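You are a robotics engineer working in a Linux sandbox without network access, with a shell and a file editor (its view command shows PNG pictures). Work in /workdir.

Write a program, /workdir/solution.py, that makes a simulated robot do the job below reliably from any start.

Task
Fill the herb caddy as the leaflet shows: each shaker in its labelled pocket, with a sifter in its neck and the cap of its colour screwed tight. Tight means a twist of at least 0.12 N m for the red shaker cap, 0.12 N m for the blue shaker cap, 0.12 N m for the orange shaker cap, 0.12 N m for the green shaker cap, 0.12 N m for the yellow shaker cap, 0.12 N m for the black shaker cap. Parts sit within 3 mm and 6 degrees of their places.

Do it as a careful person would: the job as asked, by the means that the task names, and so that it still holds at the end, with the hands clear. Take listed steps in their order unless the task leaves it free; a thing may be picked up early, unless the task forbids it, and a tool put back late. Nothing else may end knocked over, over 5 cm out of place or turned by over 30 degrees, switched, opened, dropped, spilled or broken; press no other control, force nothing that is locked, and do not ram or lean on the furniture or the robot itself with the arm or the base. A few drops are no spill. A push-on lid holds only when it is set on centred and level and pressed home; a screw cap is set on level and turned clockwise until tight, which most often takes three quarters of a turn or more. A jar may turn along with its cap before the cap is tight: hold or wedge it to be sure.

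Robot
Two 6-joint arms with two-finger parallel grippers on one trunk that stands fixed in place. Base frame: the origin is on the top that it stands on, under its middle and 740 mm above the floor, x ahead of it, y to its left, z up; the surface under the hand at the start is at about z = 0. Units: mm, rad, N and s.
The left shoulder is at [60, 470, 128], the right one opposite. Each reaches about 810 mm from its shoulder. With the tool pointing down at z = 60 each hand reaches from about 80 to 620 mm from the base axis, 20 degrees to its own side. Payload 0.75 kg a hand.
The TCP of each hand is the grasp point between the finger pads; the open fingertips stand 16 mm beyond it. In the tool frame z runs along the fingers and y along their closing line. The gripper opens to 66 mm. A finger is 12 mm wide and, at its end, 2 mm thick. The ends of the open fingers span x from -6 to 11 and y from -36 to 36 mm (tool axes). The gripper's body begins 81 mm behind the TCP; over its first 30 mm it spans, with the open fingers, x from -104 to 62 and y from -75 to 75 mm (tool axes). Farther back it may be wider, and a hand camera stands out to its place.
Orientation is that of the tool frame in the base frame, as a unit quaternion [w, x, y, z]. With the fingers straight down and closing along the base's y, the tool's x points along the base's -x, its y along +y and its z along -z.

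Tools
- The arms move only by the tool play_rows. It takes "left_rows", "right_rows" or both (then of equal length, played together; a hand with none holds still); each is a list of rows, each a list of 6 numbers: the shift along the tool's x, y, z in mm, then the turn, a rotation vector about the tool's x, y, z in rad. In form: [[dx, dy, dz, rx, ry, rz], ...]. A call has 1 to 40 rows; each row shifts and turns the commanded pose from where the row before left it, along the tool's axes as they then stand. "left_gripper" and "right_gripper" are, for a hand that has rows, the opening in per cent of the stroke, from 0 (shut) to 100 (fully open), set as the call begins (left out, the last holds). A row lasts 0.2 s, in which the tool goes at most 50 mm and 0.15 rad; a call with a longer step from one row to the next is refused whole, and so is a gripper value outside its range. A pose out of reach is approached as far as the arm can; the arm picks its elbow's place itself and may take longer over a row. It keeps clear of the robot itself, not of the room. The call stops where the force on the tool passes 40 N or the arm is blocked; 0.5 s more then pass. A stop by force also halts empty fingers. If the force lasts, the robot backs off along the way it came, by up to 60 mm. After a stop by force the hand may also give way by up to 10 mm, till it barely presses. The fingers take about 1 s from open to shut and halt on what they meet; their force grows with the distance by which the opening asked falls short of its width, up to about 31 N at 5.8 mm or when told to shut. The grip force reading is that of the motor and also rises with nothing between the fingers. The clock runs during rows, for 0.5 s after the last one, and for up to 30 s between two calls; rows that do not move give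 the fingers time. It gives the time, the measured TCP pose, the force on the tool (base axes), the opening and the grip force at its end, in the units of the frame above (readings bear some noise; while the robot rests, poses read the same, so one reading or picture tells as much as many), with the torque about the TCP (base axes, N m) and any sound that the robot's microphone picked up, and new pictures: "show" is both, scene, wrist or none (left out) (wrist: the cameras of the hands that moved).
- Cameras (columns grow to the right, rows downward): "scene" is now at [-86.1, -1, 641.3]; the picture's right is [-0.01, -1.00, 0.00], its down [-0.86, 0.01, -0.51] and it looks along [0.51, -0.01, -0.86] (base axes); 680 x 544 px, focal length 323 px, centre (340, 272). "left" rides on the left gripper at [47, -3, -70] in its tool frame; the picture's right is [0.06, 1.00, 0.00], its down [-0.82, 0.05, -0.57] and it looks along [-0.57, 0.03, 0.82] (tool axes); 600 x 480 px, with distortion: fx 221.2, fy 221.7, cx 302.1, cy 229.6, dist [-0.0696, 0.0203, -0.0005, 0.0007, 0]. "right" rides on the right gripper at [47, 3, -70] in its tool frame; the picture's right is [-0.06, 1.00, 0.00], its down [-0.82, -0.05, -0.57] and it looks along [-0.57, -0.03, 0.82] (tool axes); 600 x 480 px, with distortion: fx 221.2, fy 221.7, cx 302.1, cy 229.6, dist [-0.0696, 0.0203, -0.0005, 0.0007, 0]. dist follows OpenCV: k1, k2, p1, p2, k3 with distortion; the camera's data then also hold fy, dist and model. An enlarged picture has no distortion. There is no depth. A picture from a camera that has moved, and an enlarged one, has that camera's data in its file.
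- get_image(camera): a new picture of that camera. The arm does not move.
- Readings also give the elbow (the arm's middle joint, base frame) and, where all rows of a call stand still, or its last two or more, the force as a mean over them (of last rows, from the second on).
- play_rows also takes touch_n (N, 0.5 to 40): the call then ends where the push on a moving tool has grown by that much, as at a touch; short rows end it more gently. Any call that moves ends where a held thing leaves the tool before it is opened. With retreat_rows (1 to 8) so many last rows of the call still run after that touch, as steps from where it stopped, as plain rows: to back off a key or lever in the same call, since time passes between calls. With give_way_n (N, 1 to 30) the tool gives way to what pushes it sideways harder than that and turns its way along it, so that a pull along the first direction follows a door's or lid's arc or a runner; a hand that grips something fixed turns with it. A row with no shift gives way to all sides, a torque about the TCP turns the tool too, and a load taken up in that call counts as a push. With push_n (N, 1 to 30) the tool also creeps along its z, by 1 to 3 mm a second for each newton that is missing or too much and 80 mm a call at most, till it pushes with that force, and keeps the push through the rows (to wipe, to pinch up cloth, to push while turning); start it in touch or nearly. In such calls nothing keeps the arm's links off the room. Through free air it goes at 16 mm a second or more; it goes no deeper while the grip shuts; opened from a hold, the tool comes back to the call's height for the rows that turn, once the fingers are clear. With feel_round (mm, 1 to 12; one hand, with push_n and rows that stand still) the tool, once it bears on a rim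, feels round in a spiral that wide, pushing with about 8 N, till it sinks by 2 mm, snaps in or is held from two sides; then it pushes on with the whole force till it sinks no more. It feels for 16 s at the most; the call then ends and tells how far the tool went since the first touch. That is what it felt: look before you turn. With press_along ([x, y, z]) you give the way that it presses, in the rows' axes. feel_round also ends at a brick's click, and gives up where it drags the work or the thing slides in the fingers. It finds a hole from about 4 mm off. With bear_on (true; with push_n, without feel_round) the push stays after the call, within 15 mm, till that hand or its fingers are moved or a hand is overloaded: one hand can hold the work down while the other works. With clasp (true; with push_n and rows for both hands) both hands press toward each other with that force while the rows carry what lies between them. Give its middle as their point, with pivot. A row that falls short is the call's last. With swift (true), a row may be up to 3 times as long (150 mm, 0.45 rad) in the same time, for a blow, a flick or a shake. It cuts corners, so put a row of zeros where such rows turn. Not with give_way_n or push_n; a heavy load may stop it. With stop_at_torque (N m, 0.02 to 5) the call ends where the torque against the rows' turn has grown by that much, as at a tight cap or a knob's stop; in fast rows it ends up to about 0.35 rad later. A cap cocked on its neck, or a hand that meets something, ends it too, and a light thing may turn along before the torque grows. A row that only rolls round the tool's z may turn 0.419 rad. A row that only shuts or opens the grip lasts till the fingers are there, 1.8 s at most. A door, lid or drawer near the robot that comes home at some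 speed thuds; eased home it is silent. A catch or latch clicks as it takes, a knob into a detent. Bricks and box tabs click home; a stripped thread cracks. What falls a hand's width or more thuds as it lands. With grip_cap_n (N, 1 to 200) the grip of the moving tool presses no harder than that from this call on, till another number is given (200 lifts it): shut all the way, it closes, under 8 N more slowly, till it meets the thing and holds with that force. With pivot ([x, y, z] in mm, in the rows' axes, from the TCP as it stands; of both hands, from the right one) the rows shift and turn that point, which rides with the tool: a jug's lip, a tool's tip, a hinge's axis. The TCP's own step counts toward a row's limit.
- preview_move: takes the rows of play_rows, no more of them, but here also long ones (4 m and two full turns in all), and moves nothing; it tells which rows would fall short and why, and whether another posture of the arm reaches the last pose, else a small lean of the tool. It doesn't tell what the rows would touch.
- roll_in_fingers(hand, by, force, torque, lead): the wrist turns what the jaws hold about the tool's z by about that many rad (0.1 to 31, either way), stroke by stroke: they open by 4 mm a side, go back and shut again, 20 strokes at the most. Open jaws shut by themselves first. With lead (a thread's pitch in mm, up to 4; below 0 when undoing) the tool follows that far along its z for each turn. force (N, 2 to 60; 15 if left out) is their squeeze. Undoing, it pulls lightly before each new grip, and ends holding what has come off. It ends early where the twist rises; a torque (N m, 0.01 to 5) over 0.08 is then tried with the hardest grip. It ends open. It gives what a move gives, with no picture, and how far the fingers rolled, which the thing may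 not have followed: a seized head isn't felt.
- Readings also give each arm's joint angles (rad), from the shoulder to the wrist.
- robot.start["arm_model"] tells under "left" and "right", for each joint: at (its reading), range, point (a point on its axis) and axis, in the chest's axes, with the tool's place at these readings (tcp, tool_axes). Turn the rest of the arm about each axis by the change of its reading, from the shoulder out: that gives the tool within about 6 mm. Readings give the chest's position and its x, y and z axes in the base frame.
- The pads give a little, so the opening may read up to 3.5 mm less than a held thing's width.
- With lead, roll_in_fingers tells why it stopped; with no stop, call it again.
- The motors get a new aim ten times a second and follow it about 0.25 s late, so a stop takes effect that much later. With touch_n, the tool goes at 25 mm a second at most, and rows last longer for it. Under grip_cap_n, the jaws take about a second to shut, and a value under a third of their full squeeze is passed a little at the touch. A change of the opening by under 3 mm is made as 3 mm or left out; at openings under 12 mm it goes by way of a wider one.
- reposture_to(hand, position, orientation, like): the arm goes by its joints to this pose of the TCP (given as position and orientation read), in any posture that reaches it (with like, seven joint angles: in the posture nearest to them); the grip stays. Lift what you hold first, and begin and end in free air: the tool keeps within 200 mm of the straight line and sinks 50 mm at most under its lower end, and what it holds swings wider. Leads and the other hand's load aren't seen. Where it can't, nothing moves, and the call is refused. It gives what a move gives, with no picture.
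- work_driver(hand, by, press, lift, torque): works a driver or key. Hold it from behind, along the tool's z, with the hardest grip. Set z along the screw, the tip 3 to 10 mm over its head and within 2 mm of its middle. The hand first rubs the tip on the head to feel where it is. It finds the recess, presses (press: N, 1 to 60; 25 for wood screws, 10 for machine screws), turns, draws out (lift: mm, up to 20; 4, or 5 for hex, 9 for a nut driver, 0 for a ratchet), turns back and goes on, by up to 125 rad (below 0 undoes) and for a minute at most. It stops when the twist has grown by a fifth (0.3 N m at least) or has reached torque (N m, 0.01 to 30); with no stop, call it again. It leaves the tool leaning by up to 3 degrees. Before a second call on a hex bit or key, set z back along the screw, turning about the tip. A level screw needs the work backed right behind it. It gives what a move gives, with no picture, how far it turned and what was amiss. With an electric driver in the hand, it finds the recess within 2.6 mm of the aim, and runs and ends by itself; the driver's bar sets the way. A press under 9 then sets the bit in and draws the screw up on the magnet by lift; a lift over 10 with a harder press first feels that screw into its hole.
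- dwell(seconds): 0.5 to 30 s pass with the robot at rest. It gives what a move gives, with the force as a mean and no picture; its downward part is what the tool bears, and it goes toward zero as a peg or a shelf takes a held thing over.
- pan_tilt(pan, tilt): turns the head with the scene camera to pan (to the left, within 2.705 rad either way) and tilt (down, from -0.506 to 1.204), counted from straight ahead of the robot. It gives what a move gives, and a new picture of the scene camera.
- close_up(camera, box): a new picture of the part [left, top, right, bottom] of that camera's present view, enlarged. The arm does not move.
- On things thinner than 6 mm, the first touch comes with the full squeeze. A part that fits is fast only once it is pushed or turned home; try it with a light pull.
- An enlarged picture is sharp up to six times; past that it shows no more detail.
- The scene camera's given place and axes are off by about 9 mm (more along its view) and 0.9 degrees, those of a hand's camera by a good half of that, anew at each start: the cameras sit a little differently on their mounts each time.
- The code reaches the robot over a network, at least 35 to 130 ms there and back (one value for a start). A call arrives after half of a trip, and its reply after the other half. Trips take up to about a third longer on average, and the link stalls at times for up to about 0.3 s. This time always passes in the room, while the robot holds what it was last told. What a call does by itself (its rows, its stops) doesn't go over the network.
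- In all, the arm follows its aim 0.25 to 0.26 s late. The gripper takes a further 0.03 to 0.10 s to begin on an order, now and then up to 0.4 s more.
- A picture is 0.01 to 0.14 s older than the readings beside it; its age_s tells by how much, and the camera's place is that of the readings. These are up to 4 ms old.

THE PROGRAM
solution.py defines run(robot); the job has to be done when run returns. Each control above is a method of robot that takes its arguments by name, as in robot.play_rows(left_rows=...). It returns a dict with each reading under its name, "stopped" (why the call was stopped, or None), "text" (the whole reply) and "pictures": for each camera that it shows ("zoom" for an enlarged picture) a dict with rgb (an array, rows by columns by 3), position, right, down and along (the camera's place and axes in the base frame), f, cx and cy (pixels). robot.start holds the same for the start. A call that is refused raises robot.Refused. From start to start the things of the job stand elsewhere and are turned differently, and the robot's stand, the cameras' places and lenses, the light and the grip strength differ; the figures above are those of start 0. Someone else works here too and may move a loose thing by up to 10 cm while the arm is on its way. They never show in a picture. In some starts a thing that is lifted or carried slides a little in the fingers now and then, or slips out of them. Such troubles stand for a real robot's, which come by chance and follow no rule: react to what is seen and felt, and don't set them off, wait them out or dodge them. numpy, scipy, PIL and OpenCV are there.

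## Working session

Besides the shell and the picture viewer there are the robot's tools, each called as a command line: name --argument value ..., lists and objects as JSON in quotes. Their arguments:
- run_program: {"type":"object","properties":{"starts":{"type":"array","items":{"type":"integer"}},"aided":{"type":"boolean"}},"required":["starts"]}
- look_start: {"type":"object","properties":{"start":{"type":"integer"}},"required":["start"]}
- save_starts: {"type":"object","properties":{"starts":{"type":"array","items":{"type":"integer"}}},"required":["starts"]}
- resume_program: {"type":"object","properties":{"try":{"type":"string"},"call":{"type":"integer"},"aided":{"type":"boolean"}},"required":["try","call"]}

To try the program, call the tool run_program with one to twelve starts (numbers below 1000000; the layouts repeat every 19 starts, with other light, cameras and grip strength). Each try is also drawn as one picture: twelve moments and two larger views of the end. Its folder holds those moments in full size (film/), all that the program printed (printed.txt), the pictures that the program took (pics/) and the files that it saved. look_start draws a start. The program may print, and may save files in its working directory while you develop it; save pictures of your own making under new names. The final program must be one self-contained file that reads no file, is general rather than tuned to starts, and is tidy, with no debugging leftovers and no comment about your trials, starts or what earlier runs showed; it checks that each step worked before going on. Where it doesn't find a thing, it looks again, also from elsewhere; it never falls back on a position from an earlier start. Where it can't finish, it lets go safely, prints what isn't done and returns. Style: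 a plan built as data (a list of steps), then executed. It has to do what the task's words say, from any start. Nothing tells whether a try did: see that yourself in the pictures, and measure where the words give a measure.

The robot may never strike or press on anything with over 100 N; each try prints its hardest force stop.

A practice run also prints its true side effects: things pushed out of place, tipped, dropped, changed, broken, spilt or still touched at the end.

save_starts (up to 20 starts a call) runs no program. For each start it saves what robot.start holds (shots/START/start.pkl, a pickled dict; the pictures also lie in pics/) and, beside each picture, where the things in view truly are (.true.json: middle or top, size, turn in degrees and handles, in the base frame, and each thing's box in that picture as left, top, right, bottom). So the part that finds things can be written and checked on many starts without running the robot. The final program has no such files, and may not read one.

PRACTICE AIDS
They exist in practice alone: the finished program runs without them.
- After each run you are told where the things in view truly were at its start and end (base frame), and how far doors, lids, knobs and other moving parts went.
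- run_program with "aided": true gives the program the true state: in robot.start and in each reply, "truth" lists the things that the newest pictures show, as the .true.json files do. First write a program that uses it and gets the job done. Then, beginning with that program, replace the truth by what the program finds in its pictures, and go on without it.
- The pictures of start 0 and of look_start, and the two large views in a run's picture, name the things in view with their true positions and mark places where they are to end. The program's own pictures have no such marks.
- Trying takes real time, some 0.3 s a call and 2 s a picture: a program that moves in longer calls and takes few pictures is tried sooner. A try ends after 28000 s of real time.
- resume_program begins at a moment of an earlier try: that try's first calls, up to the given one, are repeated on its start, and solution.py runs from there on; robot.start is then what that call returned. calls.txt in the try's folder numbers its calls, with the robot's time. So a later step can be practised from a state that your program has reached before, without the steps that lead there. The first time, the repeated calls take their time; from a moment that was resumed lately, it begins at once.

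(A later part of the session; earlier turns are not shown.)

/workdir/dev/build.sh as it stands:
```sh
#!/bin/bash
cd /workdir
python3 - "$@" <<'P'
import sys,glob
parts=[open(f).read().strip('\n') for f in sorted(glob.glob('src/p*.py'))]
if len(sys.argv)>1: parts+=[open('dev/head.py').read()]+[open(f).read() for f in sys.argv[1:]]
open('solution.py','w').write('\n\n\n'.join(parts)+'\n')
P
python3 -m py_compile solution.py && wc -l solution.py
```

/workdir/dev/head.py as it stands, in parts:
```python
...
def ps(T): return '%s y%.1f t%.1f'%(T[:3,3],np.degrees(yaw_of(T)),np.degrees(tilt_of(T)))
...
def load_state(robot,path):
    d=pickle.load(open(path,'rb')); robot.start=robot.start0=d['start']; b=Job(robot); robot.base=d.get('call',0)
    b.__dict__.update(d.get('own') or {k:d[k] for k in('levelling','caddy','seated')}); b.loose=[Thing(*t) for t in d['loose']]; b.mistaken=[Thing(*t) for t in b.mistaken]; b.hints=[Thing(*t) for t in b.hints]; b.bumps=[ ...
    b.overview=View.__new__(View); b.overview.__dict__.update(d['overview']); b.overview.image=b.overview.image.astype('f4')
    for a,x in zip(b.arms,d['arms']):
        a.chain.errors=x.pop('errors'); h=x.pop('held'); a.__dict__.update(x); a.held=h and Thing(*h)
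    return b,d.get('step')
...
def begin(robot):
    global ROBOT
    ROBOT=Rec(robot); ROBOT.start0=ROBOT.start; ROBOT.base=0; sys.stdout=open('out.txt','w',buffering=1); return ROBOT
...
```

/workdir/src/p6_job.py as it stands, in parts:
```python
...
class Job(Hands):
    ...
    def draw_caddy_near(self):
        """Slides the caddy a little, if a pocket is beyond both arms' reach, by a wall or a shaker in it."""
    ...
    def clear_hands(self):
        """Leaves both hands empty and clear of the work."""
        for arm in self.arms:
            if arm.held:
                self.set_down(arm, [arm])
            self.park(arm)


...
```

run_program --starts '[405,310,408,411,409,410,400,404]'

```text
start 405: the program ran to its end; ended at 160 s after 84 calls; force stops 0; side effects: none; picture: runs/071_start405/film.png
truly, at the start (base frame, mm): bamboo herb caddy middle [352.0, -29.0, 17.0], turned 178.0 degrees; garlic shaker middle [431.0, 326.0, 41.0], turned -92.0 degrees; white sifter middle [285.0, 317.0, 11.0], turned -87.0 degrees; oregano shaker middle [435.0, 254.0, 41.0], turned -83.0 degrees; white sifter middle [289.0, 245.0, 11.0], turned -87.0 degrees; salt shaker middle [439.0, 182.0, 41.0], turned -79.0 degrees; white sifter middle [294.0, 173.0, 11.0], turned -87.0 degrees; chilli shaker middle [449.0, -226.0, 41.0], turned -93.0 degrees; white sifter middle [303.0, -232.0, 11.0], turned -88.0 degrees; pepper shaker middle [452.0, -298.0, 41.0], turned -84.0 degrees; white sifter middle [306.0, -303.0, 11.0], turned -88.0 degrees; seasoning shaker middle [454.0, -370.0, 41.0], turned -80.0 degrees; white sifter middle [288.0, -362.0, 11.0], turned 40.0 degrees; red shaker cap middle [358.0, 321.0, 15.0], turned -87.0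 degrees; blue shaker cap middle [362.0, 249.0, 15.0], turned -87.0 degrees; orange shaker cap middle [367.0, 178.0, 15.0], turned -87.0 degrees
truly, at the end (base frame, mm): bamboo herb caddy middle [331.0, -64.0, 17.0], turned 178.0 degrees; garlic shaker middle [431.0, 326.0, 41.0], turned -92.0 degrees; white sifter middle [285.0, 317.0, 11.0], turned -87.0 degrees; oregano shaker middle [435.0, 254.0, 41.0], turned -83.0 degrees; white sifter middle [289.0, 245.0, 11.0], turned -87.0 degrees; salt shaker middle [439.0, 182.0, 41.0], turned -79.0 degrees; white sifter middle [294.0, 173.0, 11.0], turned -87.0 degrees; chilli shaker middle [449.0, -226.0, 41.0], turned -93.0 degrees; white sifter middle [303.0, -232.0, 11.0], turned -88.0 degrees; pepper shaker middle [452.0, -298.0, 41.0], turned -84.0 degrees; white sifter middle [306.0, -303.0, 11.0], turned -88.0 degrees; seasoning shaker middle [454.0, -370.0, 41.0], turned -80.0 degrees; white sifter middle [288.0, -362.0, 11.0], turned 40.0 degrees; red shaker cap middle [358.0, 321.0, 15.0], turned -87.0 degrees; blue shaker cap middle [362.0, 249.0, 15.0], turned -87.0 degrees; orange shaker cap middle [367.0, 178.0, 15.0], turned -87.0 degrees

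start 310: the program ran to its end; ended at 140 s after 84 calls; force stops 0; side effects: none; picture: runs/071_start310/film.png
truly, at the start (base frame, mm): bamboo herb caddy middle [352.0, -29.0, 17.0], turned 178.0 degrees; garlic shaker middle [431.0, 326.0, 41.0], turned -92.0 degrees; white sifter middle [285.0, 317.0, 11.0], turned -87.0 degrees; oregano shaker middle [435.0, 254.0, 41.0], turned -83.0 degrees; white sifter middle [289.0, 245.0, 11.0], turned -87.0 degrees; salt shaker middle [439.0, 182.0, 41.0], turned -79.0 degrees; white sifter middle [294.0, 173.0, 11.0], turned -87.0 degrees; chilli shaker middle [449.0, -226.0, 41.0], turned -93.0 degrees; white sifter middle [303.0, -231.0, 11.0], turned -88.0 degrees; pepper shaker middle [452.0, -298.0, 41.0], turned -84.0 degrees; white sifter middle [306.0, -303.0, 11.0], turned -88.0 degrees; seasoning shaker middle [454.0, -370.0, 41.0], turned -80.0 degrees; white sifter middle [288.0, -362.0, 11.0], turned 40.0 degrees; red shaker cap middle [358.0, 321.0, 15.0], turned -87.0 degrees; blue shaker cap middle [362.0, 250.0, 15.0], turned -87.0 degrees; orange shaker cap middle [366.0, 178.0, 15.0], turned -87.0 degrees
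truly, at the end (base frame, mm): bamboo herb caddy middle [331.0, -65.0, 17.0], turned 178.0 degrees; garlic shaker middle [431.0, 326.0, 41.0], turned -92.0 degrees; white sifter middle [285.0, 317.0, 11.0], turned -87.0 degrees; oregano shaker middle [435.0, 254.0, 41.0], turned -83.0 degrees; white sifter middle [289.0, 245.0, 11.0], turned -87.0 degrees; salt shaker middle [439.0, 182.0, 41.0], turned -79.0 degrees; white sifter middle [294.0, 173.0, 11.0], turned -87.0 degrees; chilli shaker middle [449.0, -226.0, 41.0], turned -93.0 degrees; white sifter middle [303.0, -231.0, 11.0], turned -88.0 degrees; pepper shaker middle [452.0, -298.0, 41.0], turned -84.0 degrees; white sifter middle [306.0, -303.0, 11.0], turned -88.0 degrees; seasoning shaker middle [454.0, -370.0, 41.0], turned -80.0 degrees; white sifter middle [288.0, -362.0, 11.0], turned 40.0 degrees; red shaker cap middle [358.0, 321.0, 15.0], turned -87.0 degrees; blue shaker cap middle [362.0, 250.0, 15.0], turned -87.0 degrees; orange shaker cap middle [366.0, 178.0, 15.0], turned -87.0 degrees

start 408: the program ran to its end; ended at 131 s after 81 calls; force stops 0; side effects: none; picture: runs/071_start408/film.png
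truly, at the start (base frame, mm): bamboo herb caddy middle [323.0, -7.0, 17.0], turned 180.0 degrees; garlic shaker middle [405.0, 384.0, 41.0], turned -95.0 degrees; white sifter middle [259.0, 385.0, 11.0], turned -90.0 degrees; oregano shaker middle [405.0, 312.0, 41.0], turned -86.0 degrees; white sifter middle [259.0, 313.0, 11.0], turned -90.0 degrees; salt shaker middle [405.0, 240.0, 41.0], turned -82.0 degrees; white sifter middle [259.0, 241.0, 11.0], turned -90.0 degrees; chilli shaker middle [394.0, -178.0, 41.0], turned -95.0 degrees; white sifter middle [248.0, -178.0, 11.0], turned -90.0 degrees; pepper shaker middle [394.0, -250.0, 41.0], turned -86.0 degrees; white sifter middle [255.0, -313.0, 11.0], turned -167.0 degrees; seasoning shaker middle [394.0, -322.0, 41.0], turned -82.0 degrees; white sifter middle [97.0, -298.0, 7.0], turned 28.0 degrees; red shaker cap middle [332.0, 385.0, 15.0], turned -90.0 degrees; blue shaker cap middle [332.0, 313.0, 15.0], turned -90.0 degrees; orange shaker cap middle [332.0, 241.0, 15.0], turned -90.0 degrees
truly, at the end (base frame, mm): bamboo herb caddy middle [322.0, 4.0, 17.0], turned 179.0 degrees; garlic shaker middle [405.0, 384.0, 41.0], turned -95.0 degrees; white sifter middle [259.0, 385.0, 11.0], turned -90.0 degrees; oregano shaker middle [405.0, 312.0, 41.0], turned -86.0 degrees; white sifter middle [259.0, 313.0, 11.0], turned -90.0 degrees; salt shaker middle [405.0, 240.0, 41.0], turned -82.0 degrees; white sifter middle [259.0, 241.0, 11.0], turned -90.0 degrees; chilli shaker middle [394.0, -178.0, 41.0], turned -95.0 degrees; white sifter middle [248.0, -178.0, 11.0], turned -90.0 degrees; pepper shaker middle [394.0, -250.0, 41.0], turned -86.0 degrees; white sifter middle [255.0,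 -313.0, 11.0], turned -167.0 degrees; seasoning shaker middle [394.0, -322.0, 41.0], turned -82.0 degrees; white sifter middle [97.0, -298.0, 7.0], turned 28.0 degrees; red shaker cap middle [332.0, 385.0, 15.0], turned -90.0 degrees; blue shaker cap middle [332.0, 313.0, 15.0], turned -90.0 degrees; orange shaker cap middle [332.0, 241.0, 15.0], turned -90.0 degrees

start 411: the program ran to its end; ended at 138 s after 87 calls; force stops 0; side effects: none; picture: runs/071_start411/film.png
truly, at the start (base frame, mm): bamboo herb caddy middle [335.0, -14.0, 17.0], turned 28.0 degrees; garlic shaker middle [444.0, 342.0, 41.0], turned -95.0 degrees; white sifter middle [298.0, 342.0, 11.0], turned -90.0 degrees; oregano shaker middle [444.0, 270.0, 41.0], turned -86.0 degrees; white sifter middle [298.0, 270.0, 11.0], turned -90.0 degrees; salt shaker middle [444.0, 198.0, 41.0], turned -82.0 degrees; white sifter middle [298.0, 198.0, 11.0], turned -90.0 degrees; chilli shaker middle [449.0, -229.0, 41.0], turned -96.0 degrees; white sifter middle [303.0, -226.0, 11.0], turned -91.0 degrees; pepper shaker middle [447.0, -301.0, 41.0], turned -87.0 degrees; white sifter middle [273.0, -276.0, 11.0], turned 179.0 degrees; seasoning shaker middle [446.0, -373.0, 41.0], turned -83.0 degrees; white sifter middle [164.0, -288.0, 7.0], turned 176.0 degrees; red shaker cap middle [371.0, 342.0, 15.0], turned -90.0 degrees; blue shaker cap middle [371.0, 270.0, 15.0], turned -90.0 degrees; orange shaker cap middle [371.0, 198.0, 15.0], turned -90.0 degrees
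truly, at the end (base frame, mm): bamboo herb caddy middle [311.0, -45.0, 17.0], turned 28.0 degrees; garlic shaker middle [444.0, 342.0, 41.0], turned -95.0 degrees; white sifter middle [298.0, 342.0, 11.0], turned -90.0 degrees; oregano shaker middle [444.0, 270.0, 41.0], turned -86.0 degrees; white sifter middle [298.0, 270.0, 11.0], turned -90.0 degrees; salt shaker middle [444.0, 198.0, 41.0], turned -82.0 degrees; white sifter middle [298.0, 198.0, 11.0], turned -90.0 degrees; chilli shaker middle [449.0, -229.0, 41.0], turned -96.0 degrees; white sifter middle [303.0, -226.0, 11.0], turned -91.0 degrees; pepper shaker middle [447.0, -301.0, 41.0], turned -87.0 degrees; white sifter middle [273.0, -276.0, 11.0], turned 179.0 degrees; seasoning shaker middle [446.0, -373.0, 41.0], turned -83.0 degrees; white sifter middle [164.0, -288.0, 7.0], turned 176.0 degrees; red shaker cap middle [371.0, 342.0, 15.0], turned -90.0 degrees; blue shaker cap middle [371.0, 270.0, 15.0], turned -90.0 degrees; orange shaker cap middle [371.0, 198.0, 15.0], turned -90.0 degrees

start 409: the program ran to its end; ended at 149 s after 77 calls; force stops 0; side effects: none; picture: runs/071_start409/film.png
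truly, at the start (base frame, mm): bamboo herb caddy middle [298.0, 36.0, 17.0], turned -7.0 degrees; garlic shaker middle [395.0, 361.0, 41.0], turned -96.0 degrees; white sifter middle [249.0, 363.0, 11.0], turned -91.0 degrees; oregano shaker middle [393.0, 289.0, 41.0], turned -87.0 degrees; white sifter middle [247.0, 291.0, 11.0], turned -91.0 degrees; salt shaker middle [392.0, 217.0, 41.0], turned -83.0 degrees; white sifter middle [246.0, 219.0, 11.0], turned -91.0 degrees; chilli shaker middle [400.0, -167.0, 41.0], turned -94.0 degrees; white sifter middle [254.0, -170.0, 11.0], turned -89.0 degrees; pepper shaker middle [402.0, -239.0, 41.0], turned -85.0 degrees; white sifter middle [118.0, -243.0, 7.0], turned 15.0 degrees; seasoning shaker middle [403.0, -311.0, 41.0], turned -81.0 degrees; white sifter middle [170.0, -346.0, 7.0], turned 83.0 degrees; red shaker cap middle [322.0, 362.0, 15.0], turned -91.0 degrees; blue shaker cap middle [320.0, 290.0, 15.0], turned -91.0 degrees; orange shaker cap middle [319.0, 218.0, 15.0], turned -91.0 degrees
truly, at the end (base frame, mm): bamboo herb caddy middle [290.0, 27.0, 17.0], turned -7.0 degrees; garlic shaker middle [395.0, 361.0, 41.0], turned -96.0 degrees; white sifter middle [249.0, 363.0, 11.0], turned -91.0 degrees; oregano shaker middle [393.0, 289.0, 41.0], turned -87.0 degrees; white sifter middle [247.0, 291.0, 11.0], turned -91.0 degrees; salt shaker middle [392.0, 217.0, 41.0], turned -83.0 degrees; white sifter middle [246.0, 219.0, 11.0], turned -91.0 degrees; chilli shaker middle [400.0, -167.0, 41.0], turned -94.0 degrees; white sifter middle [254.0, -170.0, 11.0], turned -89.0 degrees; pepper shaker middle [402.0, -239.0, 41.0], turned -85.0 degrees; white sifter middle [118.0, -243.0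, 7.0], turned 15.0 degrees; seasoning shaker middle [403.0, -311.0, 41.0], turned -81.0 degrees; white sifter middle [170.0, -346.0, 7.0], turned 83.0 degrees; red shaker cap middle [322.0, 362.0, 15.0], turned -91.0 degrees; blue shaker cap middle [320.0, 290.0, 15.0], turned -91.0 degrees; orange shaker cap middle [319.0, 218.0, 15.0], turned -91.0 degrees

start 410: the program ran to its end; ended at 148 s after 77 calls; force stops 0; side effects: none; picture: runs/071_start410/film.png
truly, at the start (base frame, mm): bamboo herb caddy middle [348.0, 35.0, 17.0], turned -78.0 degrees; garlic shaker middle [398.0, 382.0, 41.0], turned -98.0 degrees; white sifter middle [253.0, 390.0, 11.0], turned -93.0 degrees; oregano shaker middle [394.0, 310.0, 41.0], turned -89.0 degrees; white sifter middle [249.0, 318.0, 11.0], turned -93.0 degrees; salt shaker middle [391.0, 238.0, 41.0], turned -85.0 degrees; white sifter middle [245.0, 246.0, 11.0], turned -93.0 degrees; chilli shaker middle [394.0, -178.0, 41.0], turned -95.0 degrees; white sifter middle [248.0, -178.0, 11.0], turned -90.0 degrees; pepper shaker middle [394.0, -250.0, 41.0], turned -86.0 degrees; white sifter middle [109.0, -254.0, 7.0], turned 106.0 degrees; seasoning shaker middle [394.0, -322.0, 41.0], turned -82.0 degrees; white sifter middle [213.0, -328.0, 11.0], turned -175.0 degrees; red shaker cap middle [325.0, 386.0, 15.0], turned -93.0 degrees; blue shaker cap middle [322.0, 314.0, 15.0], turned -93.0 degrees; orange shaker cap middle [318.0, 242.0, 15.0], turned -93.0 degrees
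truly, at the end (base frame, mm): bamboo herb caddy middle [333.0, 25.0, 17.0], turned -78.0 degrees; garlic shaker middle [398.0, 382.0, 41.0], turned -98.0 degrees; white sifter middle [253.0, 390.0, 11.0], turned -93.0 degrees; oregano shaker middle [394.0, 310.0, 41.0], turned -89.0 degrees; white sifter middle [249.0, 318.0, 11.0], turned -93.0 degrees; salt shaker middle [391.0, 238.0, 41.0], turned -85.0 degrees; white sifter middle [245.0, 246.0, 11.0], turned -93.0 degrees; chilli shaker middle [394.0, -178.0, 41.0], turned -95.0 degrees; white sifter middle [248.0, -178.0, 11.0], turned -90.0 degrees; pepper shaker middle [394.0, -250.0, 41.0], turned -86.0 degrees; white sifter middle [109.0, -254.0, 7.0], turned 106.0 degrees; seasoning shaker middle [394.0, -322.0, 41.0], turned -82.0 degrees; white sifter middle [213.0, -328.0, 11.0], turned -175.0 degrees; red shaker cap middle [325.0, 386.0, 15.0], turned -93.0 degrees; blue shaker cap middle [322.0, 314.0, 15.0], turned -93.0 degrees; orange shaker cap middle [318.0, 242.0, 15.0], turned -93.0 degrees

start 400: the program ran to its end; ended at 158 s after 89 calls; force stops 0; side effects: none; picture: runs/071_start400/film.png
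truly, at the start (base frame, mm): bamboo herb caddy middle [362.0, 15.0, 17.0], turned -90.0 degrees; garlic shaker middle [400.0, 389.0, 41.0], turned -94.0 degrees; white sifter middle [254.0, 387.0, 11.0], turned -89.0 degrees; oregano shaker middle [400.0, 317.0, 41.0], turned -85.0 degrees; white sifter middle [254.0, 315.0, 11.0], turned -89.0 degrees; salt shaker middle [401.0, 245.0, 41.0], turned -81.0 degrees; white sifter middle [255.0, 243.0, 11.0], turned -89.0 degrees; chilli shaker middle [394.0, -178.0, 41.0], turned -95.0 degrees; white sifter middle [248.0, -178.0, 11.0], turned -90.0 degrees; pepper shaker middle [394.0, -250.0, 41.0], turned -86.0 degrees; white sifter middle [263.0, -292.0, 11.0], turned -21.0 degrees; seasoning shaker middle [394.0, -322.0, 41.0], turned -82.0 degrees; white sifter middle [172.0, -279.0, 7.0], turned -27.0 degrees; red shaker cap middle [327.0, 388.0, 15.0], turned -89.0 degrees; blue shaker cap middle [327.0, 316.0, 15.0], turned -89.0 degrees; orange shaker cap middle [328.0, 244.0, 15.0], turned -89.0 degrees
truly, at the end (base frame, mm): bamboo herb caddy middle [343.0, 34.0, 17.0], turned -90.0 degrees; garlic shaker middle [400.0, 389.0, 41.0], turned -94.0 degrees; white sifter middle [254.0, 387.0, 11.0], turned -89.0 degrees; oregano shaker middle [400.0, 317.0, 41.0], turned -85.0 degrees; white sifter middle [254.0, 315.0, 11.0], turned -89.0 degrees; salt shaker middle [401.0, 245.0, 41.0], turned -81.0 degrees; white sifter middle [255.0, 243.0, 11.0], turned -89.0 degrees; chilli shaker middle [394.0, -178.0, 41.0], turned -95.0 degrees; white sifter middle [248.0, -178.0, 11.0], turned -90.0 degrees; pepper shaker middle [394.0, -250.0, 41.0], turned -86.0 degrees; white sifter middle [263.0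, -292.0, 11.0], turned -21.0 degrees; seasoning shaker middle [394.0, -322.0, 41.0], turned -82.0 degrees; white sifter middle [172.0, -279.0, 7.0], turned -27.0 degrees; red shaker cap middle [327.0, 388.0, 15.0], turned -89.0 degrees; blue shaker cap middle [327.0, 316.0, 15.0], turned -89.0 degrees; orange shaker cap middle [328.0, 244.0, 15.0], turned -89.0 degrees

start 404: the program ran to its end; ended at 152 s after 78 calls; force stops 0; side effects: none; picture: runs/071_start404/film.png
truly, at the start (base frame, mm): bamboo herb caddy middle [301.0, 33.0, 17.0], turned -64.0 degrees; garlic shaker middle [394.0, 394.0, 41.0], turned -94.0 degrees; white sifter middle [248.0, 391.0, 11.0], turned -89.0 degrees; oregano shaker middle [395.0, 322.0, 41.0], turned -85.0 degrees; white sifter middle [249.0, 319.0, 11.0], turned -89.0 degrees; salt shaker middle [397.0, 250.0, 41.0], turned -81.0 degrees; white sifter middle [251.0, 247.0, 11.0], turned -89.0 degrees; chilli shaker middle [394.0, -178.0, 41.0], turned -95.0 degrees; white sifter middle [248.0, -178.0, 11.0], turned -90.0 degrees; pepper shaker middle [394.0, -250.0, 41.0], turned -86.0 degrees; white sifter middle [180.0, -339.0, 9.0], turned -90.0 degrees; seasoning shaker middle [394.0, -322.0, 41.0], turned -82.0 degrees; white sifter middle [254.0, -285.0, 11.0], turned 100.0 degrees; red shaker cap middle [321.0, 393.0, 15.0], turned -89.0 degrees; blue shaker cap middle [322.0, 321.0, 15.0], turned -89.0 degrees; orange shaker cap middle [324.0, 249.0, 15.0], turned -89.0 degrees
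truly, at the end (base frame, mm): bamboo herb caddy middle [293.0, 24.0, 17.0], turned -64.0 degrees; garlic shaker middle [394.0, 394.0, 41.0], turned -94.0 degrees; white sifter middle [248.0, 391.0, 11.0], turned -89.0 degrees; oregano shaker middle [395.0, 322.0, 41.0], turned -85.0 degrees; white sifter middle [249.0, 319.0, 11.0], turned -89.0 degrees; salt shaker middle [397.0, 250.0, 41.0], turned -81.0 degrees; white sifter middle [251.0, 247.0, 11.0], turned -89.0 degrees; chilli shaker middle [394.0, -178.0, 41.0], turned -95.0 degrees; white sifter middle [248.0, -178.0, 11.0], turned -90.0 degrees; pepper shaker middle [394.0, -250.0, 41.0], turned -86.0 degrees; white sifter middle [180.0, -339.0, 9.0], turned -90.0 degrees; seasoning shaker middle [394.0, -322.0, 41.0], turned -82.0 degrees; white sifter middle [254.0, -285.0, 11.0], turned 100.0 degrees; red shaker cap middle [321.0, 393.0, 15.0], turned -89.0 degrees; blue shaker cap middle [322.0, 321.0, 15.0], turned -89.0 degrees; orange shaker cap middle [324.0, 249.0, 15.0], turned -89.0 degrees
```

```bash
cd /workdir && for s in 405 310 408 411 409 410 400 404; do echo == $s; grep -v STEP runs/071_start$s/out.txt | tail -5 | cut -c1-160; done; sed -n 48,80p runs/071_start405/moves.txt; sed -n 48,80p runs/071_start400/moves.txt
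```

```text
== 405
    best_slide (array([-21., -36.,   0.]), np.float64(595.9773354984283), np.float64(554.6236412970233)) #58-58
    check_caddy [0.1 0.2 0.1 0. ] #62-63
    check_caddy [-0.2 -0.   0.1 -0. ] #64-65
    check_caddy [ 0.4 -1.1 -0.2  0.2] #81-82
astray 40.5907006052849 reach 555.857898165453 [333.4 -65.3  -0.1] y178.3 t0.0
== 310
    best_slide (array([-21., -36.,   0.]), np.float64(595.8378549374536), np.float64(554.5140746015269)) #58-58
    check_caddy [-0.1 -0.  -0.1  0. ] #62-63
    check_caddy [0.1 0.  0.2 0.1] #64-65
    check_caddy [ 0.4 -0.4 -0.2  0.1] #81-82
astray 41.60840783466274 reach 554.749113630328 [328.5 -78.   -0.1] y178.1 t0.0
== 408
    best_slide (array([-3., 12.,  0.]), np.float64(560.1045754823627), np.float64(548.8957982285036)) #58-58
    check_caddy [-0.2 -0.4 -0.1  0. ] #62-63
    check_caddy [ 0.3  0.6  0.2 -0.1] #64-65
    check_caddy [-0.  -0.4 -0.1 -0.8] #78-79
astray 10.728916525653684 reach 552.3739818328156 [316.5  16.4  -0.1] y179.8 t0.0
== 411
    best_slide (array([-27., -30.,   0.]), np.float64(588.9589134583513), np.float64(548.6964290877195)) #58-58
    check_caddy [-0.1 -0.1 -0.   0. ] #62-63
    check_caddy [ 0.2 -0.2  0.1 -0. ] #64-65
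    check_caddy [ 1.2  1.1 -0.3  0.1] #84-85
astray 38.93173443569282 reach 550.1618015420121 [315.4 -52.5  -0.2] y28.2 t0.0
== 409
    best_slide (array([-9., -9.,  0.]), np.float64(561.2541718219572), np.float64(548.7634189118344)) #58-58
    check_caddy [-0.  -0.2  0.1  0. ] #60-61
    check_caddy [ 0.4 -0.2  0.1 -0.1] #62-63
    check_caddy [-0.  -0.2 -0.1  0.3] #74-75
astray 12.465353982685478 reach 549.3320693995942 [280.   29.4   0.1] y-7.2 t0.0
== 410
    best_slide (array([-12.,  -9.,   0.]), np.float64(562.596111547862), np.float64(548.1096196123202)) #58-58
    check_caddy [-0.  -0.   0.2  0. ] #60-61
    check_caddy [-0.1 -0.1 -0.  -0. ] #62-63
    check_caddy [-0.4  0.5 -0.1  0.3] #74-75
astray 17.503068260066822 reach 546.5757666572158 [320.6  32.9   0.1] y-77.7 t0.0
== 400
    best_slide (array([-21.,  18.,   0.]), np.float64(575.1632609251325), np.float64(548.1068267894474)) #58-58
    check_caddy [ 0.  -0.1  0.1  0. ] #60-61
    check_caddy [-0.2 -0.2  0.  -0. ] #62-63
    check_caddy [-0.2 -0.  -0.  -0.1] #86-87
astray 27.4395108413006 reach 548.0965691717337 [336.   29.5   0.1] y-90.1 t0.0
== 404
    best_slide (array([-9., -9.,  0.]), np.float64(560.5331084064368), np.float64(547.9721111696526)) #58-58
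    check_caddy [ 0.  0. -0.  0.] #60-61
    check_caddy [-0.4 -0.   0.3  0.1] #62-63
    check_caddy [-0.   0.3 -0.4 -0.2] #75-76
astray 11.321411988683954 reach 549.1782900761469 [293.5  30.4  -0.1] y-63.6 t0.0
59 121.8 repo left 0 {} [332.5, -22.6, 185.4] q7 2.601 F [4.8, -7.9, 2.6] Mz -0.02 op 65.9 0.2  
60 129.1 play left 33 {} [303.6, 400.0, 221.9] q7 -0.009 F [6.0, -2.6, 1.7] Mz 0.05 op 65.9 0.0  
61 129.9 repo right 0 {} [294.7, -402.7, 221.7] q7 0.03 F [-3.6, -1.4, -1.2] Mz 0.02 op 65.9 0.0  
62 133.9 play right 17 {'right_gripper': 84.84848484848484} [350.7, -32.8, 150.1] q7 1.031 F [-6.3, -11.0, -3.1] Mz 0.01 op 56.0 0.0  
64 135.6 play right 4 {'right_gripper': 84.84848484848484} [352.8, -31.6, 65.3] q7 1.033 F [1.3, 1.7, 3.2] Mz -0.01 op 56.0 0.1  
66 137.6 play right 5 {} [352.6, -33.5, 36.5] q7 1.031 F [1.3, 2.0, 3.2] Mz 0.0 op 56.0 0.1  
67 139.3 play right 1 {'right_gripper': 0.0} [352.7, -33.2, 36.3] q7 1.031 F [0.3, 2.5, 6.4] Mz 0.0 op 38.2 32.8  
68 140.4 play right 2 {} [352.7, -33.2, 36.3] q7 1.031 F [5.9, 11.0, 3.1] Mz -0.06 op 38.2 32.8  
69 141.4 play right 2 {} [351.7, -34.3, 36.2] q7 1.03 F [9.3, 14.0, 1.4] Mz 0.02 op 38.2 33.2  
70 142.4 play right 2 {} [349.4, -37.9, 36.2] q7 1.028 F [8.3, 13.6, 2.3] Mz 0.01 op 38.2 33.6  
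71 143.5 play right 2 {} [346.8, -42.1, 36.2] q7 1.028 F [8.8, 13.4, 1.4] Mz 0.01 op 38.2 32.7  
72 144.6 play right 2 {} [344.8, -46.0, 36.1] q7 1.028 F [9.5, 13.2, 1.3] Mz 0.02 op 38.2 33.0  
73 145.6 play right 2 {} [342.2, -50.0, 36.2] q7 1.028 F [8.7, 12.8, 1.3] Mz -0.01 op 38.2 32.8  
74 146.6 play right 2 {} [339.6, -54.4, 36.0] q7 1.028 F [8.5, 13.1, 0.3] Mz 0.03 op 38.2 33.0  
75 147.6 play right 2 {} [337.2, -58.0, 36.2] q7 1.028 F [8.1, 13.0, -0.7] Mz 0.0 op 38.2 33.2  
76 148.6 play right 2 {} [334.5, -62.6, 36.0] q7 1.028 F [8.6, 13.4, 0.6] Mz 0.02 op 38.2 33.2  
77 149.6 play right 2 {} [332.4, -66.2, 35.8] q7 1.026 F [7.0, 13.3, -0.5] Mz 0.04 op 38.2 33.0  
78 150.6 play right 2 {} [332.2, -67.3, 36.0] q7 1.026 F [7.6, 13.1, 1.8] Mz -0.01 op 38.2 33.5  
79 151.8 play right 2 {} [332.1, -67.6, 36.0] q7 1.026 F [-3.2, -4.1, -1.1] Mz -0.01 op 38.2 32.9  
80 152.8 play right 1 {'right_gripper': 77.57575757575758} [332.4, -67.5, 36.0] q7 1.026 F [-2.9, -4.5, -0.4] Mz 0.0 op 51.2 0.0  
81 154.6 play right 6 {} [332.9, -68.5, 129.0] q7 1.028 F [2.0, 1.1, -3.6] Mz 0.06 op 51.2 0.1  
83 155.7 repo right 0 {} [332.6, -68.9, 129.3] q7 1.028 F [-2.4, -4.2, -1.3] Mz 0.01 op 51.2 0.1  
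84 160.3 play right 19 {} [297.7, -399.3, 222.8] q7 0.038 F [4.4, 2.2, 1.7] Mz 0.02 op 51.2 0.2  
59 120.0 repo left 0 {} [352.1, 19.2, 184.0] q7 2.567 F [-0.3, 0.3, -2.4] Mz 0.0 op 66.0 0.0  
60 126.8 play left 31 {'left_gripper': 84.84848484848484} [371.2, 11.3, 154.5] q7 -0.623 F [-7.8, 10.6, -2.3] Mz 0.01 op 56.1 0.1  
62 128.5 play left 5 {'left_gripper': 84.84848484848484} [369.7, 10.6, 69.2] q7 -0.625 F [0.6, -1.0, 2.8] Mz 0.02 op 56.1 0.0  
64 130.3 play left 5 {} [369.7, 10.7, 37.5] q7 -0.623 F [-0.7, 1.4, 1.9] Mz 0.02 op 56.1 0.1  
65 131.4 play left 1 {'left_gripper': 0.0} [370.5, 10.5, 35.4] q7 -0.623 F [-1.1, 0.3, 3.8] Mz 0.0 op 38.1 33.0  
66 132.4 play left 2 {} [370.5, 10.5, 35.4] q7 -0.623 F [2.3, -4.0, 0.8] Mz 0.03 op 38.1 32.9  
67 133.4 play left 2 {} [370.2, 11.6, 35.6] q7 -0.621 F [10.6, -15.0, 1.9] Mz 0.02 op 38.1 33.1  
68 134.4 play left 2 {} [367.5, 15.4, 35.6] q7 -0.613 F [9.8, -13.8, 1.8] Mz 0.05 op 38.1 33.3  
69 135.4 play left 2 {} [364.7, 19.2, 35.3] q7 -0.607 F [10.6, -14.8, 0.9] Mz 0.05 op 38.1 32.8  
70 136.3 play left 2 {} [362.3, 22.2, 35.4] q7 -0.604 F [10.5, -14.5, 0.9] Mz 0.11 op 38.1 32.7  
71 137.3 play left 2 {} [359.3, 25.6, 35.3] q7 -0.599 F [10.5, -13.9, 3.0] Mz 0.08 op 38.1 33.5  
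72 138.3 play left 2 {} [357.1, 28.0, 35.1] q7 -0.593 F [10.8, -12.2, 0.9] Mz 0.12 op 38.1 33.0  
73 139.3 play left 2 {} [354.0, 30.1, 35.2] q7 -0.585 F [11.3, -12.9, 1.5] Mz 0.13 op 38.1 33.4  
74 140.3 play left 2 {} [353.8, 30.3, 35.2] q7 -0.585 F [9.3, -9.6, 0.8] Mz 0.04 op 38.1 32.5  
75 141.3 play left 2 {} [352.7, 30.8, 35.3] q7 -0.579 F [10.9, -10.8, 1.1] Mz 0.06 op 38.1 32.7  
76 142.2 play left 2 {} [352.4, 30.9, 35.3] q7 -0.578 F [8.5, -5.1, -0.4] Mz 0.03 op 38.1 33.3  
77 143.3 play left 2 {} [343.0, 25.9, 35.2] q7 -0.578 F [3.3, -1.5, -2.1] Mz -0.06 op 38.1 33.6  
78 144.3 play left 2 {} [343.0, 25.9, 35.2] q7 -0.578 F [-0.3, 4.1, -4.9] Mz 0.0 op 38.1 33.3  
79 145.3 play left 2 {} [342.9, 26.0, 35.2] q7 -0.579 F [-3.9, 7.1, -5.3] Mz 0.04 op 38.1 33.6  
80 146.3 play left 2 {} [343.6, 26.4, 35.4] q7 -0.59 F [-6.4, 9.2, -4.6] Mz -0.01 op 38.1 33.1  
81 147.3 play left 2 {} [345.8, 26.4, 35.5] q7 -0.599 F [-7.7, 10.2, -5.1] Mz -0.02 op 38.1 32.8  
82 148.2 play left 2 {} [346.0, 26.5, 35.5] q7 -0.6 F [-5.0, 6.9, -3.6] Mz 0.04 op 38.1 32.2  
83 149.2 play left 2 {} [351.2, 29.9, 35.3] q7 -0.613 F [-6.8, 9.2, -4.4] Mz -0.01 op 38.1 33.2  
84 150.2 play left 2 {} [351.2, 29.9, 35.3] q7 -0.613 F [-1.3, 2.6, 0.6] Mz 0.0 op 38.1 33.2  
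85 151.2 play left 1 {'left_gripper': 77.42424242424242} [351.5, 29.9, 35.3] q7 -0.611 F [-2.0, 3.0, -0.3] Mz -0.01 op 51.1 0.1  
86 153.2 play left 7 {} [352.5, 29.1, 129.5] q7 -0.613 F [1.4, -1.7, -3.9] Mz 0.01 op 51.1 0.1  
88 154.1 repo left 0 {} [352.9, 28.9, 129.1] q7 -0.613 F [4.4, -6.9, 1.7] Mz -0.01 op 51.1 0.1  
89 158.1 play left 17 {} [310.6, 406.9, 222.3] q7 -0.065 F [7.0, -1.3, 2.2] Mz -0.02 op 51.1 0.2  
```

```bash
cd /workdir && grep STEP runs/063_start310/out.txt | sed -n 9,23p; cat > dev/z8.py <<'P'
def run(robot):
    global WORKING_REACH
    reply=robot.start; robot=begin(robot); job,first=load_state(robot,'/workdir/runs/063_start310/state_10.pkl')
    WORKING_REACH=0
    for shift in ([15,-30,0],[-25,-25,0],[10,40,0]):
        shift=np.array(shift,float)
        job.best_slide=lambda p: shift
        before=job.caddy.copy()
        job.draw_caddy_near()
        print('planned',shift,'moved',(job.caddy-before)[:3,3],ps(job.caddy))
    job.clear_hands()
P
dev/build.sh dev/z8.py
```

```text
STEP 8 stand the black shaker in its pocket call 225 t 362.2 real 392
STEP 9 stand the yellow shaker in its pocket call 283 t 447.5 real 475
STEP 10 put a sifter in the orange shaker call 331 t 507.5 real 540
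STEP 11 put a sifter in the red shaker call 363 t 540.5 real 577
STEP 12 put a sifter in the green shaker call 393 t 577.6 real 625
STEP 13 put a sifter in the blue shaker call 420 t 609.2 real 670
STEP 14 put a sifter in the black shaker call 450 t 645.2 real 715
STEP 15 put a sifter in the yellow shaker call 476 t 678.2 real 756
STEP 16 screw the orange cap tight call 532 t 752.2 real 840
STEP 17 screw the red cap tight call 602 t 850.3 real 1046
STEP 18 screw the green cap tight call 690 t 991.8 real 1283
STEP 19 screw the blue cap tight call 757 t 1089.0 real 1466
STEP 20 screw the black cap tight call 827 t 1198.2 real 1668
STEP 21 screw the yellow cap tight call 930 t 1349.5 real 1919
STEP 22 clear the hands call 1025 t 1489.7 real 2128
2370 solution.py
```

resume_program --try "063_start310" --call 331

```text
start 310: the program crashed; ended at 543 s after 28 calls; force stops 0; side effects: none; picture: runs/072_start310/film.png
truly, at the start (base frame, mm): bamboo herb caddy middle [352.0, -29.0, 17.0], turned 178.0 degrees; garlic shaker middle [431.0, 326.0, 41.0], turned -92.0 degrees; white sifter middle [285.0, 317.0, 11.0], turned -87.0 degrees; oregano shaker middle [435.0, 254.0, 41.0], turned -83.0 degrees; white sifter middle [289.0, 245.0, 11.0], turned -87.0 degrees; salt shaker middle [439.0, 182.0, 41.0], turned -79.0 degrees; white sifter middle [294.0, 173.0, 11.0], turned -87.0 degrees; chilli shaker middle [449.0, -226.0, 41.0], turned -93.0 degrees; white sifter middle [303.0, -231.0, 11.0], turned -88.0 degrees; pepper shaker middle [452.0, -298.0, 41.0], turned -84.0 degrees; white sifter middle [306.0, -303.0, 11.0], turned -88.0 degrees; seasoning shaker middle [454.0, -370.0, 41.0], turned -80.0 degrees; white sifter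 middle [288.0, -362.0, 11.0], turned 40.0 degrees; red shaker cap middle [358.0, 321.0, 15.0], turned -87.0 degrees; blue shaker cap middle [362.0, 250.0, 15.0], turned -87.0 degrees; orange shaker cap middle [366.0, 178.0, 15.0], turned -87.0 degrees
truly, at the end (base frame, mm): bamboo herb caddy middle [326.0, -11.0, 17.0], turned -176.0 degrees; garlic shaker middle [398.0, 28.0, 49.0], turned 4.0 degrees; white sifter middle [285.0, 317.0, 11.0], turned -87.0 degrees; oregano shaker middle [404.0, -54.0, 49.0], turned -175.0 degrees; white sifter middle [289.0, 245.0, 11.0], turned -87.0 degrees; salt shaker middle [248.0, 16.0, 49.0], turned -176.0 degrees; white sifter middle [294.0, 173.0, 11.0], turned -87.0 degrees; chilli shaker middle [329.0, -61.0, 49.0], turned 180.0 degrees; white sifter middle [303.0, -231.0, 11.0], turned -88.0 degrees; pepper shaker middle [323.0, 22.0, 49.0], turned 5.0 degrees; white sifter middle [306.0, -303.0, 11.0], turned -88.0 degrees; seasoning shaker middle [254.0, -65.0, 49.0], turned 4.0 degrees; white sifter middle [288.0, -362.0, 11.0], turned 40.0 degrees; red shaker cap middle [358.0, 321.0, 15.0], turned -87.0 degrees; blue shaker cap middle [362.0, 250.0, 15.0], turned -87.0 degrees; orange shaker cap middle [366.0, 178.0, 15.0], turned -87.0 degrees
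Traceback (most recent call last):
  File "solution.py", line 2367, in run
    job.draw_caddy_near()
    ~~~~~~~~~~~~~~~~~~~^^
  File "solution.py", line 1976, in draw_caddy_near
    self.check_caddy(arm)
    ~~~~~~~~~~~~~~~~^^^^^
  File "solution.py", line 2315, in w
    n=ROBOT.n; old=copy.copy(self.__dict__); r=fn(self,*a,**k)
                                               ~~^^^^^^^^^^^^^
  File "solution.py", line 1466, in check_caddy
    raise Trouble("the caddy was not where it had been")
<run_path>.Trouble: the caddy was not where it had been
```

```bash
cd /workdir && cat runs/072_start310/out.txt; cat runs/072_start310/moves.txt
```

```text
    check_caddy [-0.4 -0.1 -0.2  0.1] #4-5
    check_caddy [ 0.3  0.2  0.2 -0.1] #6-7
    seek_caddy [322.9 -24.3  -0.4] y-175.5 t0.0 #25-28
1 508.7 repo left 0 {} [396.6, 39.0, 131.3] q7 0.846 F [1.7, -2.4, -0.2] Mz 0.01 op 54.4 0.0  
2 512.8 play left 17 {} [305.7, 414.1, 225.5] q7 -0.056 F [4.0, -1.3, 0.6] Mz -0.03 op 54.4 0.1  
3 513.6 repo right 0 {} [301.4, -391.9, 222.3] q7 0.054 F [1.6, 2.0, 1.2] Mz -0.01 op 65.9 0.2  
4 518.0 play right 19 {'right_gripper': 84.84848484848484} [314.9, -27.7, 151.3] q7 1.096 F [-5.9, -9.1, -2.9] Mz -0.01 op 56.1 0.1  
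keys []
6 519.4 play right 3 {'right_gripper': 84.84848484848484} [317.9, -28.2, 100.6] q7 1.098 F [-0.1, 1.9, 3.8] Mz -0.02 op 56.1 0.0  
keys []
8 521.3 play right 5 {} [317.5, -26.8, 70.1] q7 1.1 F [0.7, 1.6, 2.5] Mz 0.02 op 56.1 0.1  
9 523.0 play right 1 {'right_gripper': 0.0} [317.3, -27.2, 69.5] q7 1.096 F [-2.6, -5.0, 2.7] Mz 0.07 op 41.4 33.1  
10 524.1 play right 2 {} [317.2, -27.7, 70.6] q7 1.098 F [0.7, 1.0, -0.6] Mz -0.01 op 41.4 32.4  
11 525.1 play right 2 {} [317.3, -28.0, 69.9] q7 1.096 F [5.2, 9.6, 2.7] Mz 0.0 op 41.4 33.1  
12 526.1 play right 2 {} [317.0, -28.9, 69.9] q7 1.089 F [4.9, 14.7, 3.0] Mz -0.01 op 41.4 33.0  
13 527.1 play right 2 {} [316.9, -29.1, 70.1] q7 1.084 F [6.3, 17.1, -0.3] Mz -0.06 op 41.4 32.9  
14 528.2 play right 2 {} [316.7, -29.7, 70.2] q7 1.08 F [6.0, 18.9, 0.7] Mz -0.07 op 41.4 32.7  
15 529.2 play right 2 {} [316.5, -33.2, 70.0] q7 1.075 F [6.1, 19.3, -0.4] Mz -0.1 op 41.4 33.2  
16 530.2 play right 2 {} [316.7, -36.3, 70.3] q7 1.068 F [3.9, 17.8, -0.2] Mz -0.12 op 41.4 33.1  
17 531.3 play right 2 {} [318.6, -40.5, 69.9] q7 1.054 F [2.5, 15.3, -1.3] Mz -0.11 op 41.4 32.9  
18 532.3 play right 2 {} [318.7, -42.3, 70.1] q7 1.049 F [3.7, 18.4, -1.1] Mz -0.1 op 41.4 33.4  
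19 533.3 play right 2 {} [319.2, -42.6, 70.0] q7 1.042 F [1.9, 17.5, 0.2] Mz -0.16 op 41.4 33.0  
20 534.3 play right 2 {} [320.0, -44.7, 70.3] q7 1.03 F [1.7, 18.5, 0.7] Mz -0.14 op 41.4 33.3  
21 535.4 play right 2 {} [332.1, -56.4, 70.1] q7 0.995 F [3.7, 11.6, 0.7] Mz 0.07 op 41.4 33.4  
22 536.4 play right 2 {} [331.8, -56.1, 70.1] q7 0.995 F [-2.8, -4.5, -3.1] Mz -0.01 op 41.4 32.8  
23 537.4 play right 1 {'right_gripper': 82.42424242424242} [332.1, -56.3, 70.2] q7 0.991 F [-1.1, -1.8, -1.3] Mz 0.02 op 54.4 0.1  
24 539.0 play right 5 {} [332.0, -56.5, 128.9] q7 0.993 F [0.2, 0.5, -4.1] Mz 0.03 op 54.4 0.1  
keys []
26 540.1 repo right 0 {} [332.2, -56.1, 128.4] q7 0.993 F [3.9, 5.9, 1.7] Mz 0.0 op 54.4 0.0  
27 543.3 play right 13 {} [314.1, -41.6, 229.2] q7 0.024 F [-4.9, -10.4, -5.4] Mz 0.02 op 54.4 0.1  
keys []
```

```bash
cd /workdir && dev/build.sh && diff /tmp/solution_final1.py solution.py; cp solution.py /tmp/solution_final2.py; cp -r src /tmp/src_ctx_k1; awk 'length>120' solution.py | wc -l; grep -n "open(\|pickle\|truth\|print(" solution.py; python3 -m pyflakes solution.py 2>&1 | head
```

```text
2240 solution.py
1155a1156,1166
>     def drag(self, shift):
>         """Slides what the hand grips over the table, in short steps since it may stick and then give way."""
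>         goal = self.tool[:3, 3] + shift
>         self.relax()
>         for _ in range(40):
>             left = at_height(goal - self.tool[:3, 3], 0)
>             distance = np.linalg.norm(left)
>             aim = shifted(self.chain.forward(self.aim)[0], 0.6 * left / max(distance / 8, 1))
>             if distance < 2.5 or not self.command([self.chain.backward(aim, self.aim)]):
>                 return
> 
1961,1968c1972,1974
<         tool, lead = arm.tool, shift
<         for _ in range(5):
<             arm.move(shifted(tool, lead), speed=5, free=False)
<             left = shift - at_height(arm.tool[:3, 3] - tool[:3, 3], 0)
<             if left @ shift < 2.5 * np.linalg.norm(shift):
<                 break
<             lead = lead + 0.7 * left
<         self.caddy = shifted(self.caddy, at_height(arm.tool[:3, 3] - tool[:3, 3], 0))
---
>         start = arm.tool[:3, 3]
>         arm.drag(shift)
>         self.caddy = shifted(self.caddy, at_height(arm.tool[:3, 3] - start, 0))
0
2229:            print(f"{step.words}: {trouble}")
2238:            print("Not done: " + "; ".join(step.words for step in PLAN[number:-1]))
2240:    print("The caddy is filled.")
python3.13: No module named pyflakes
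```

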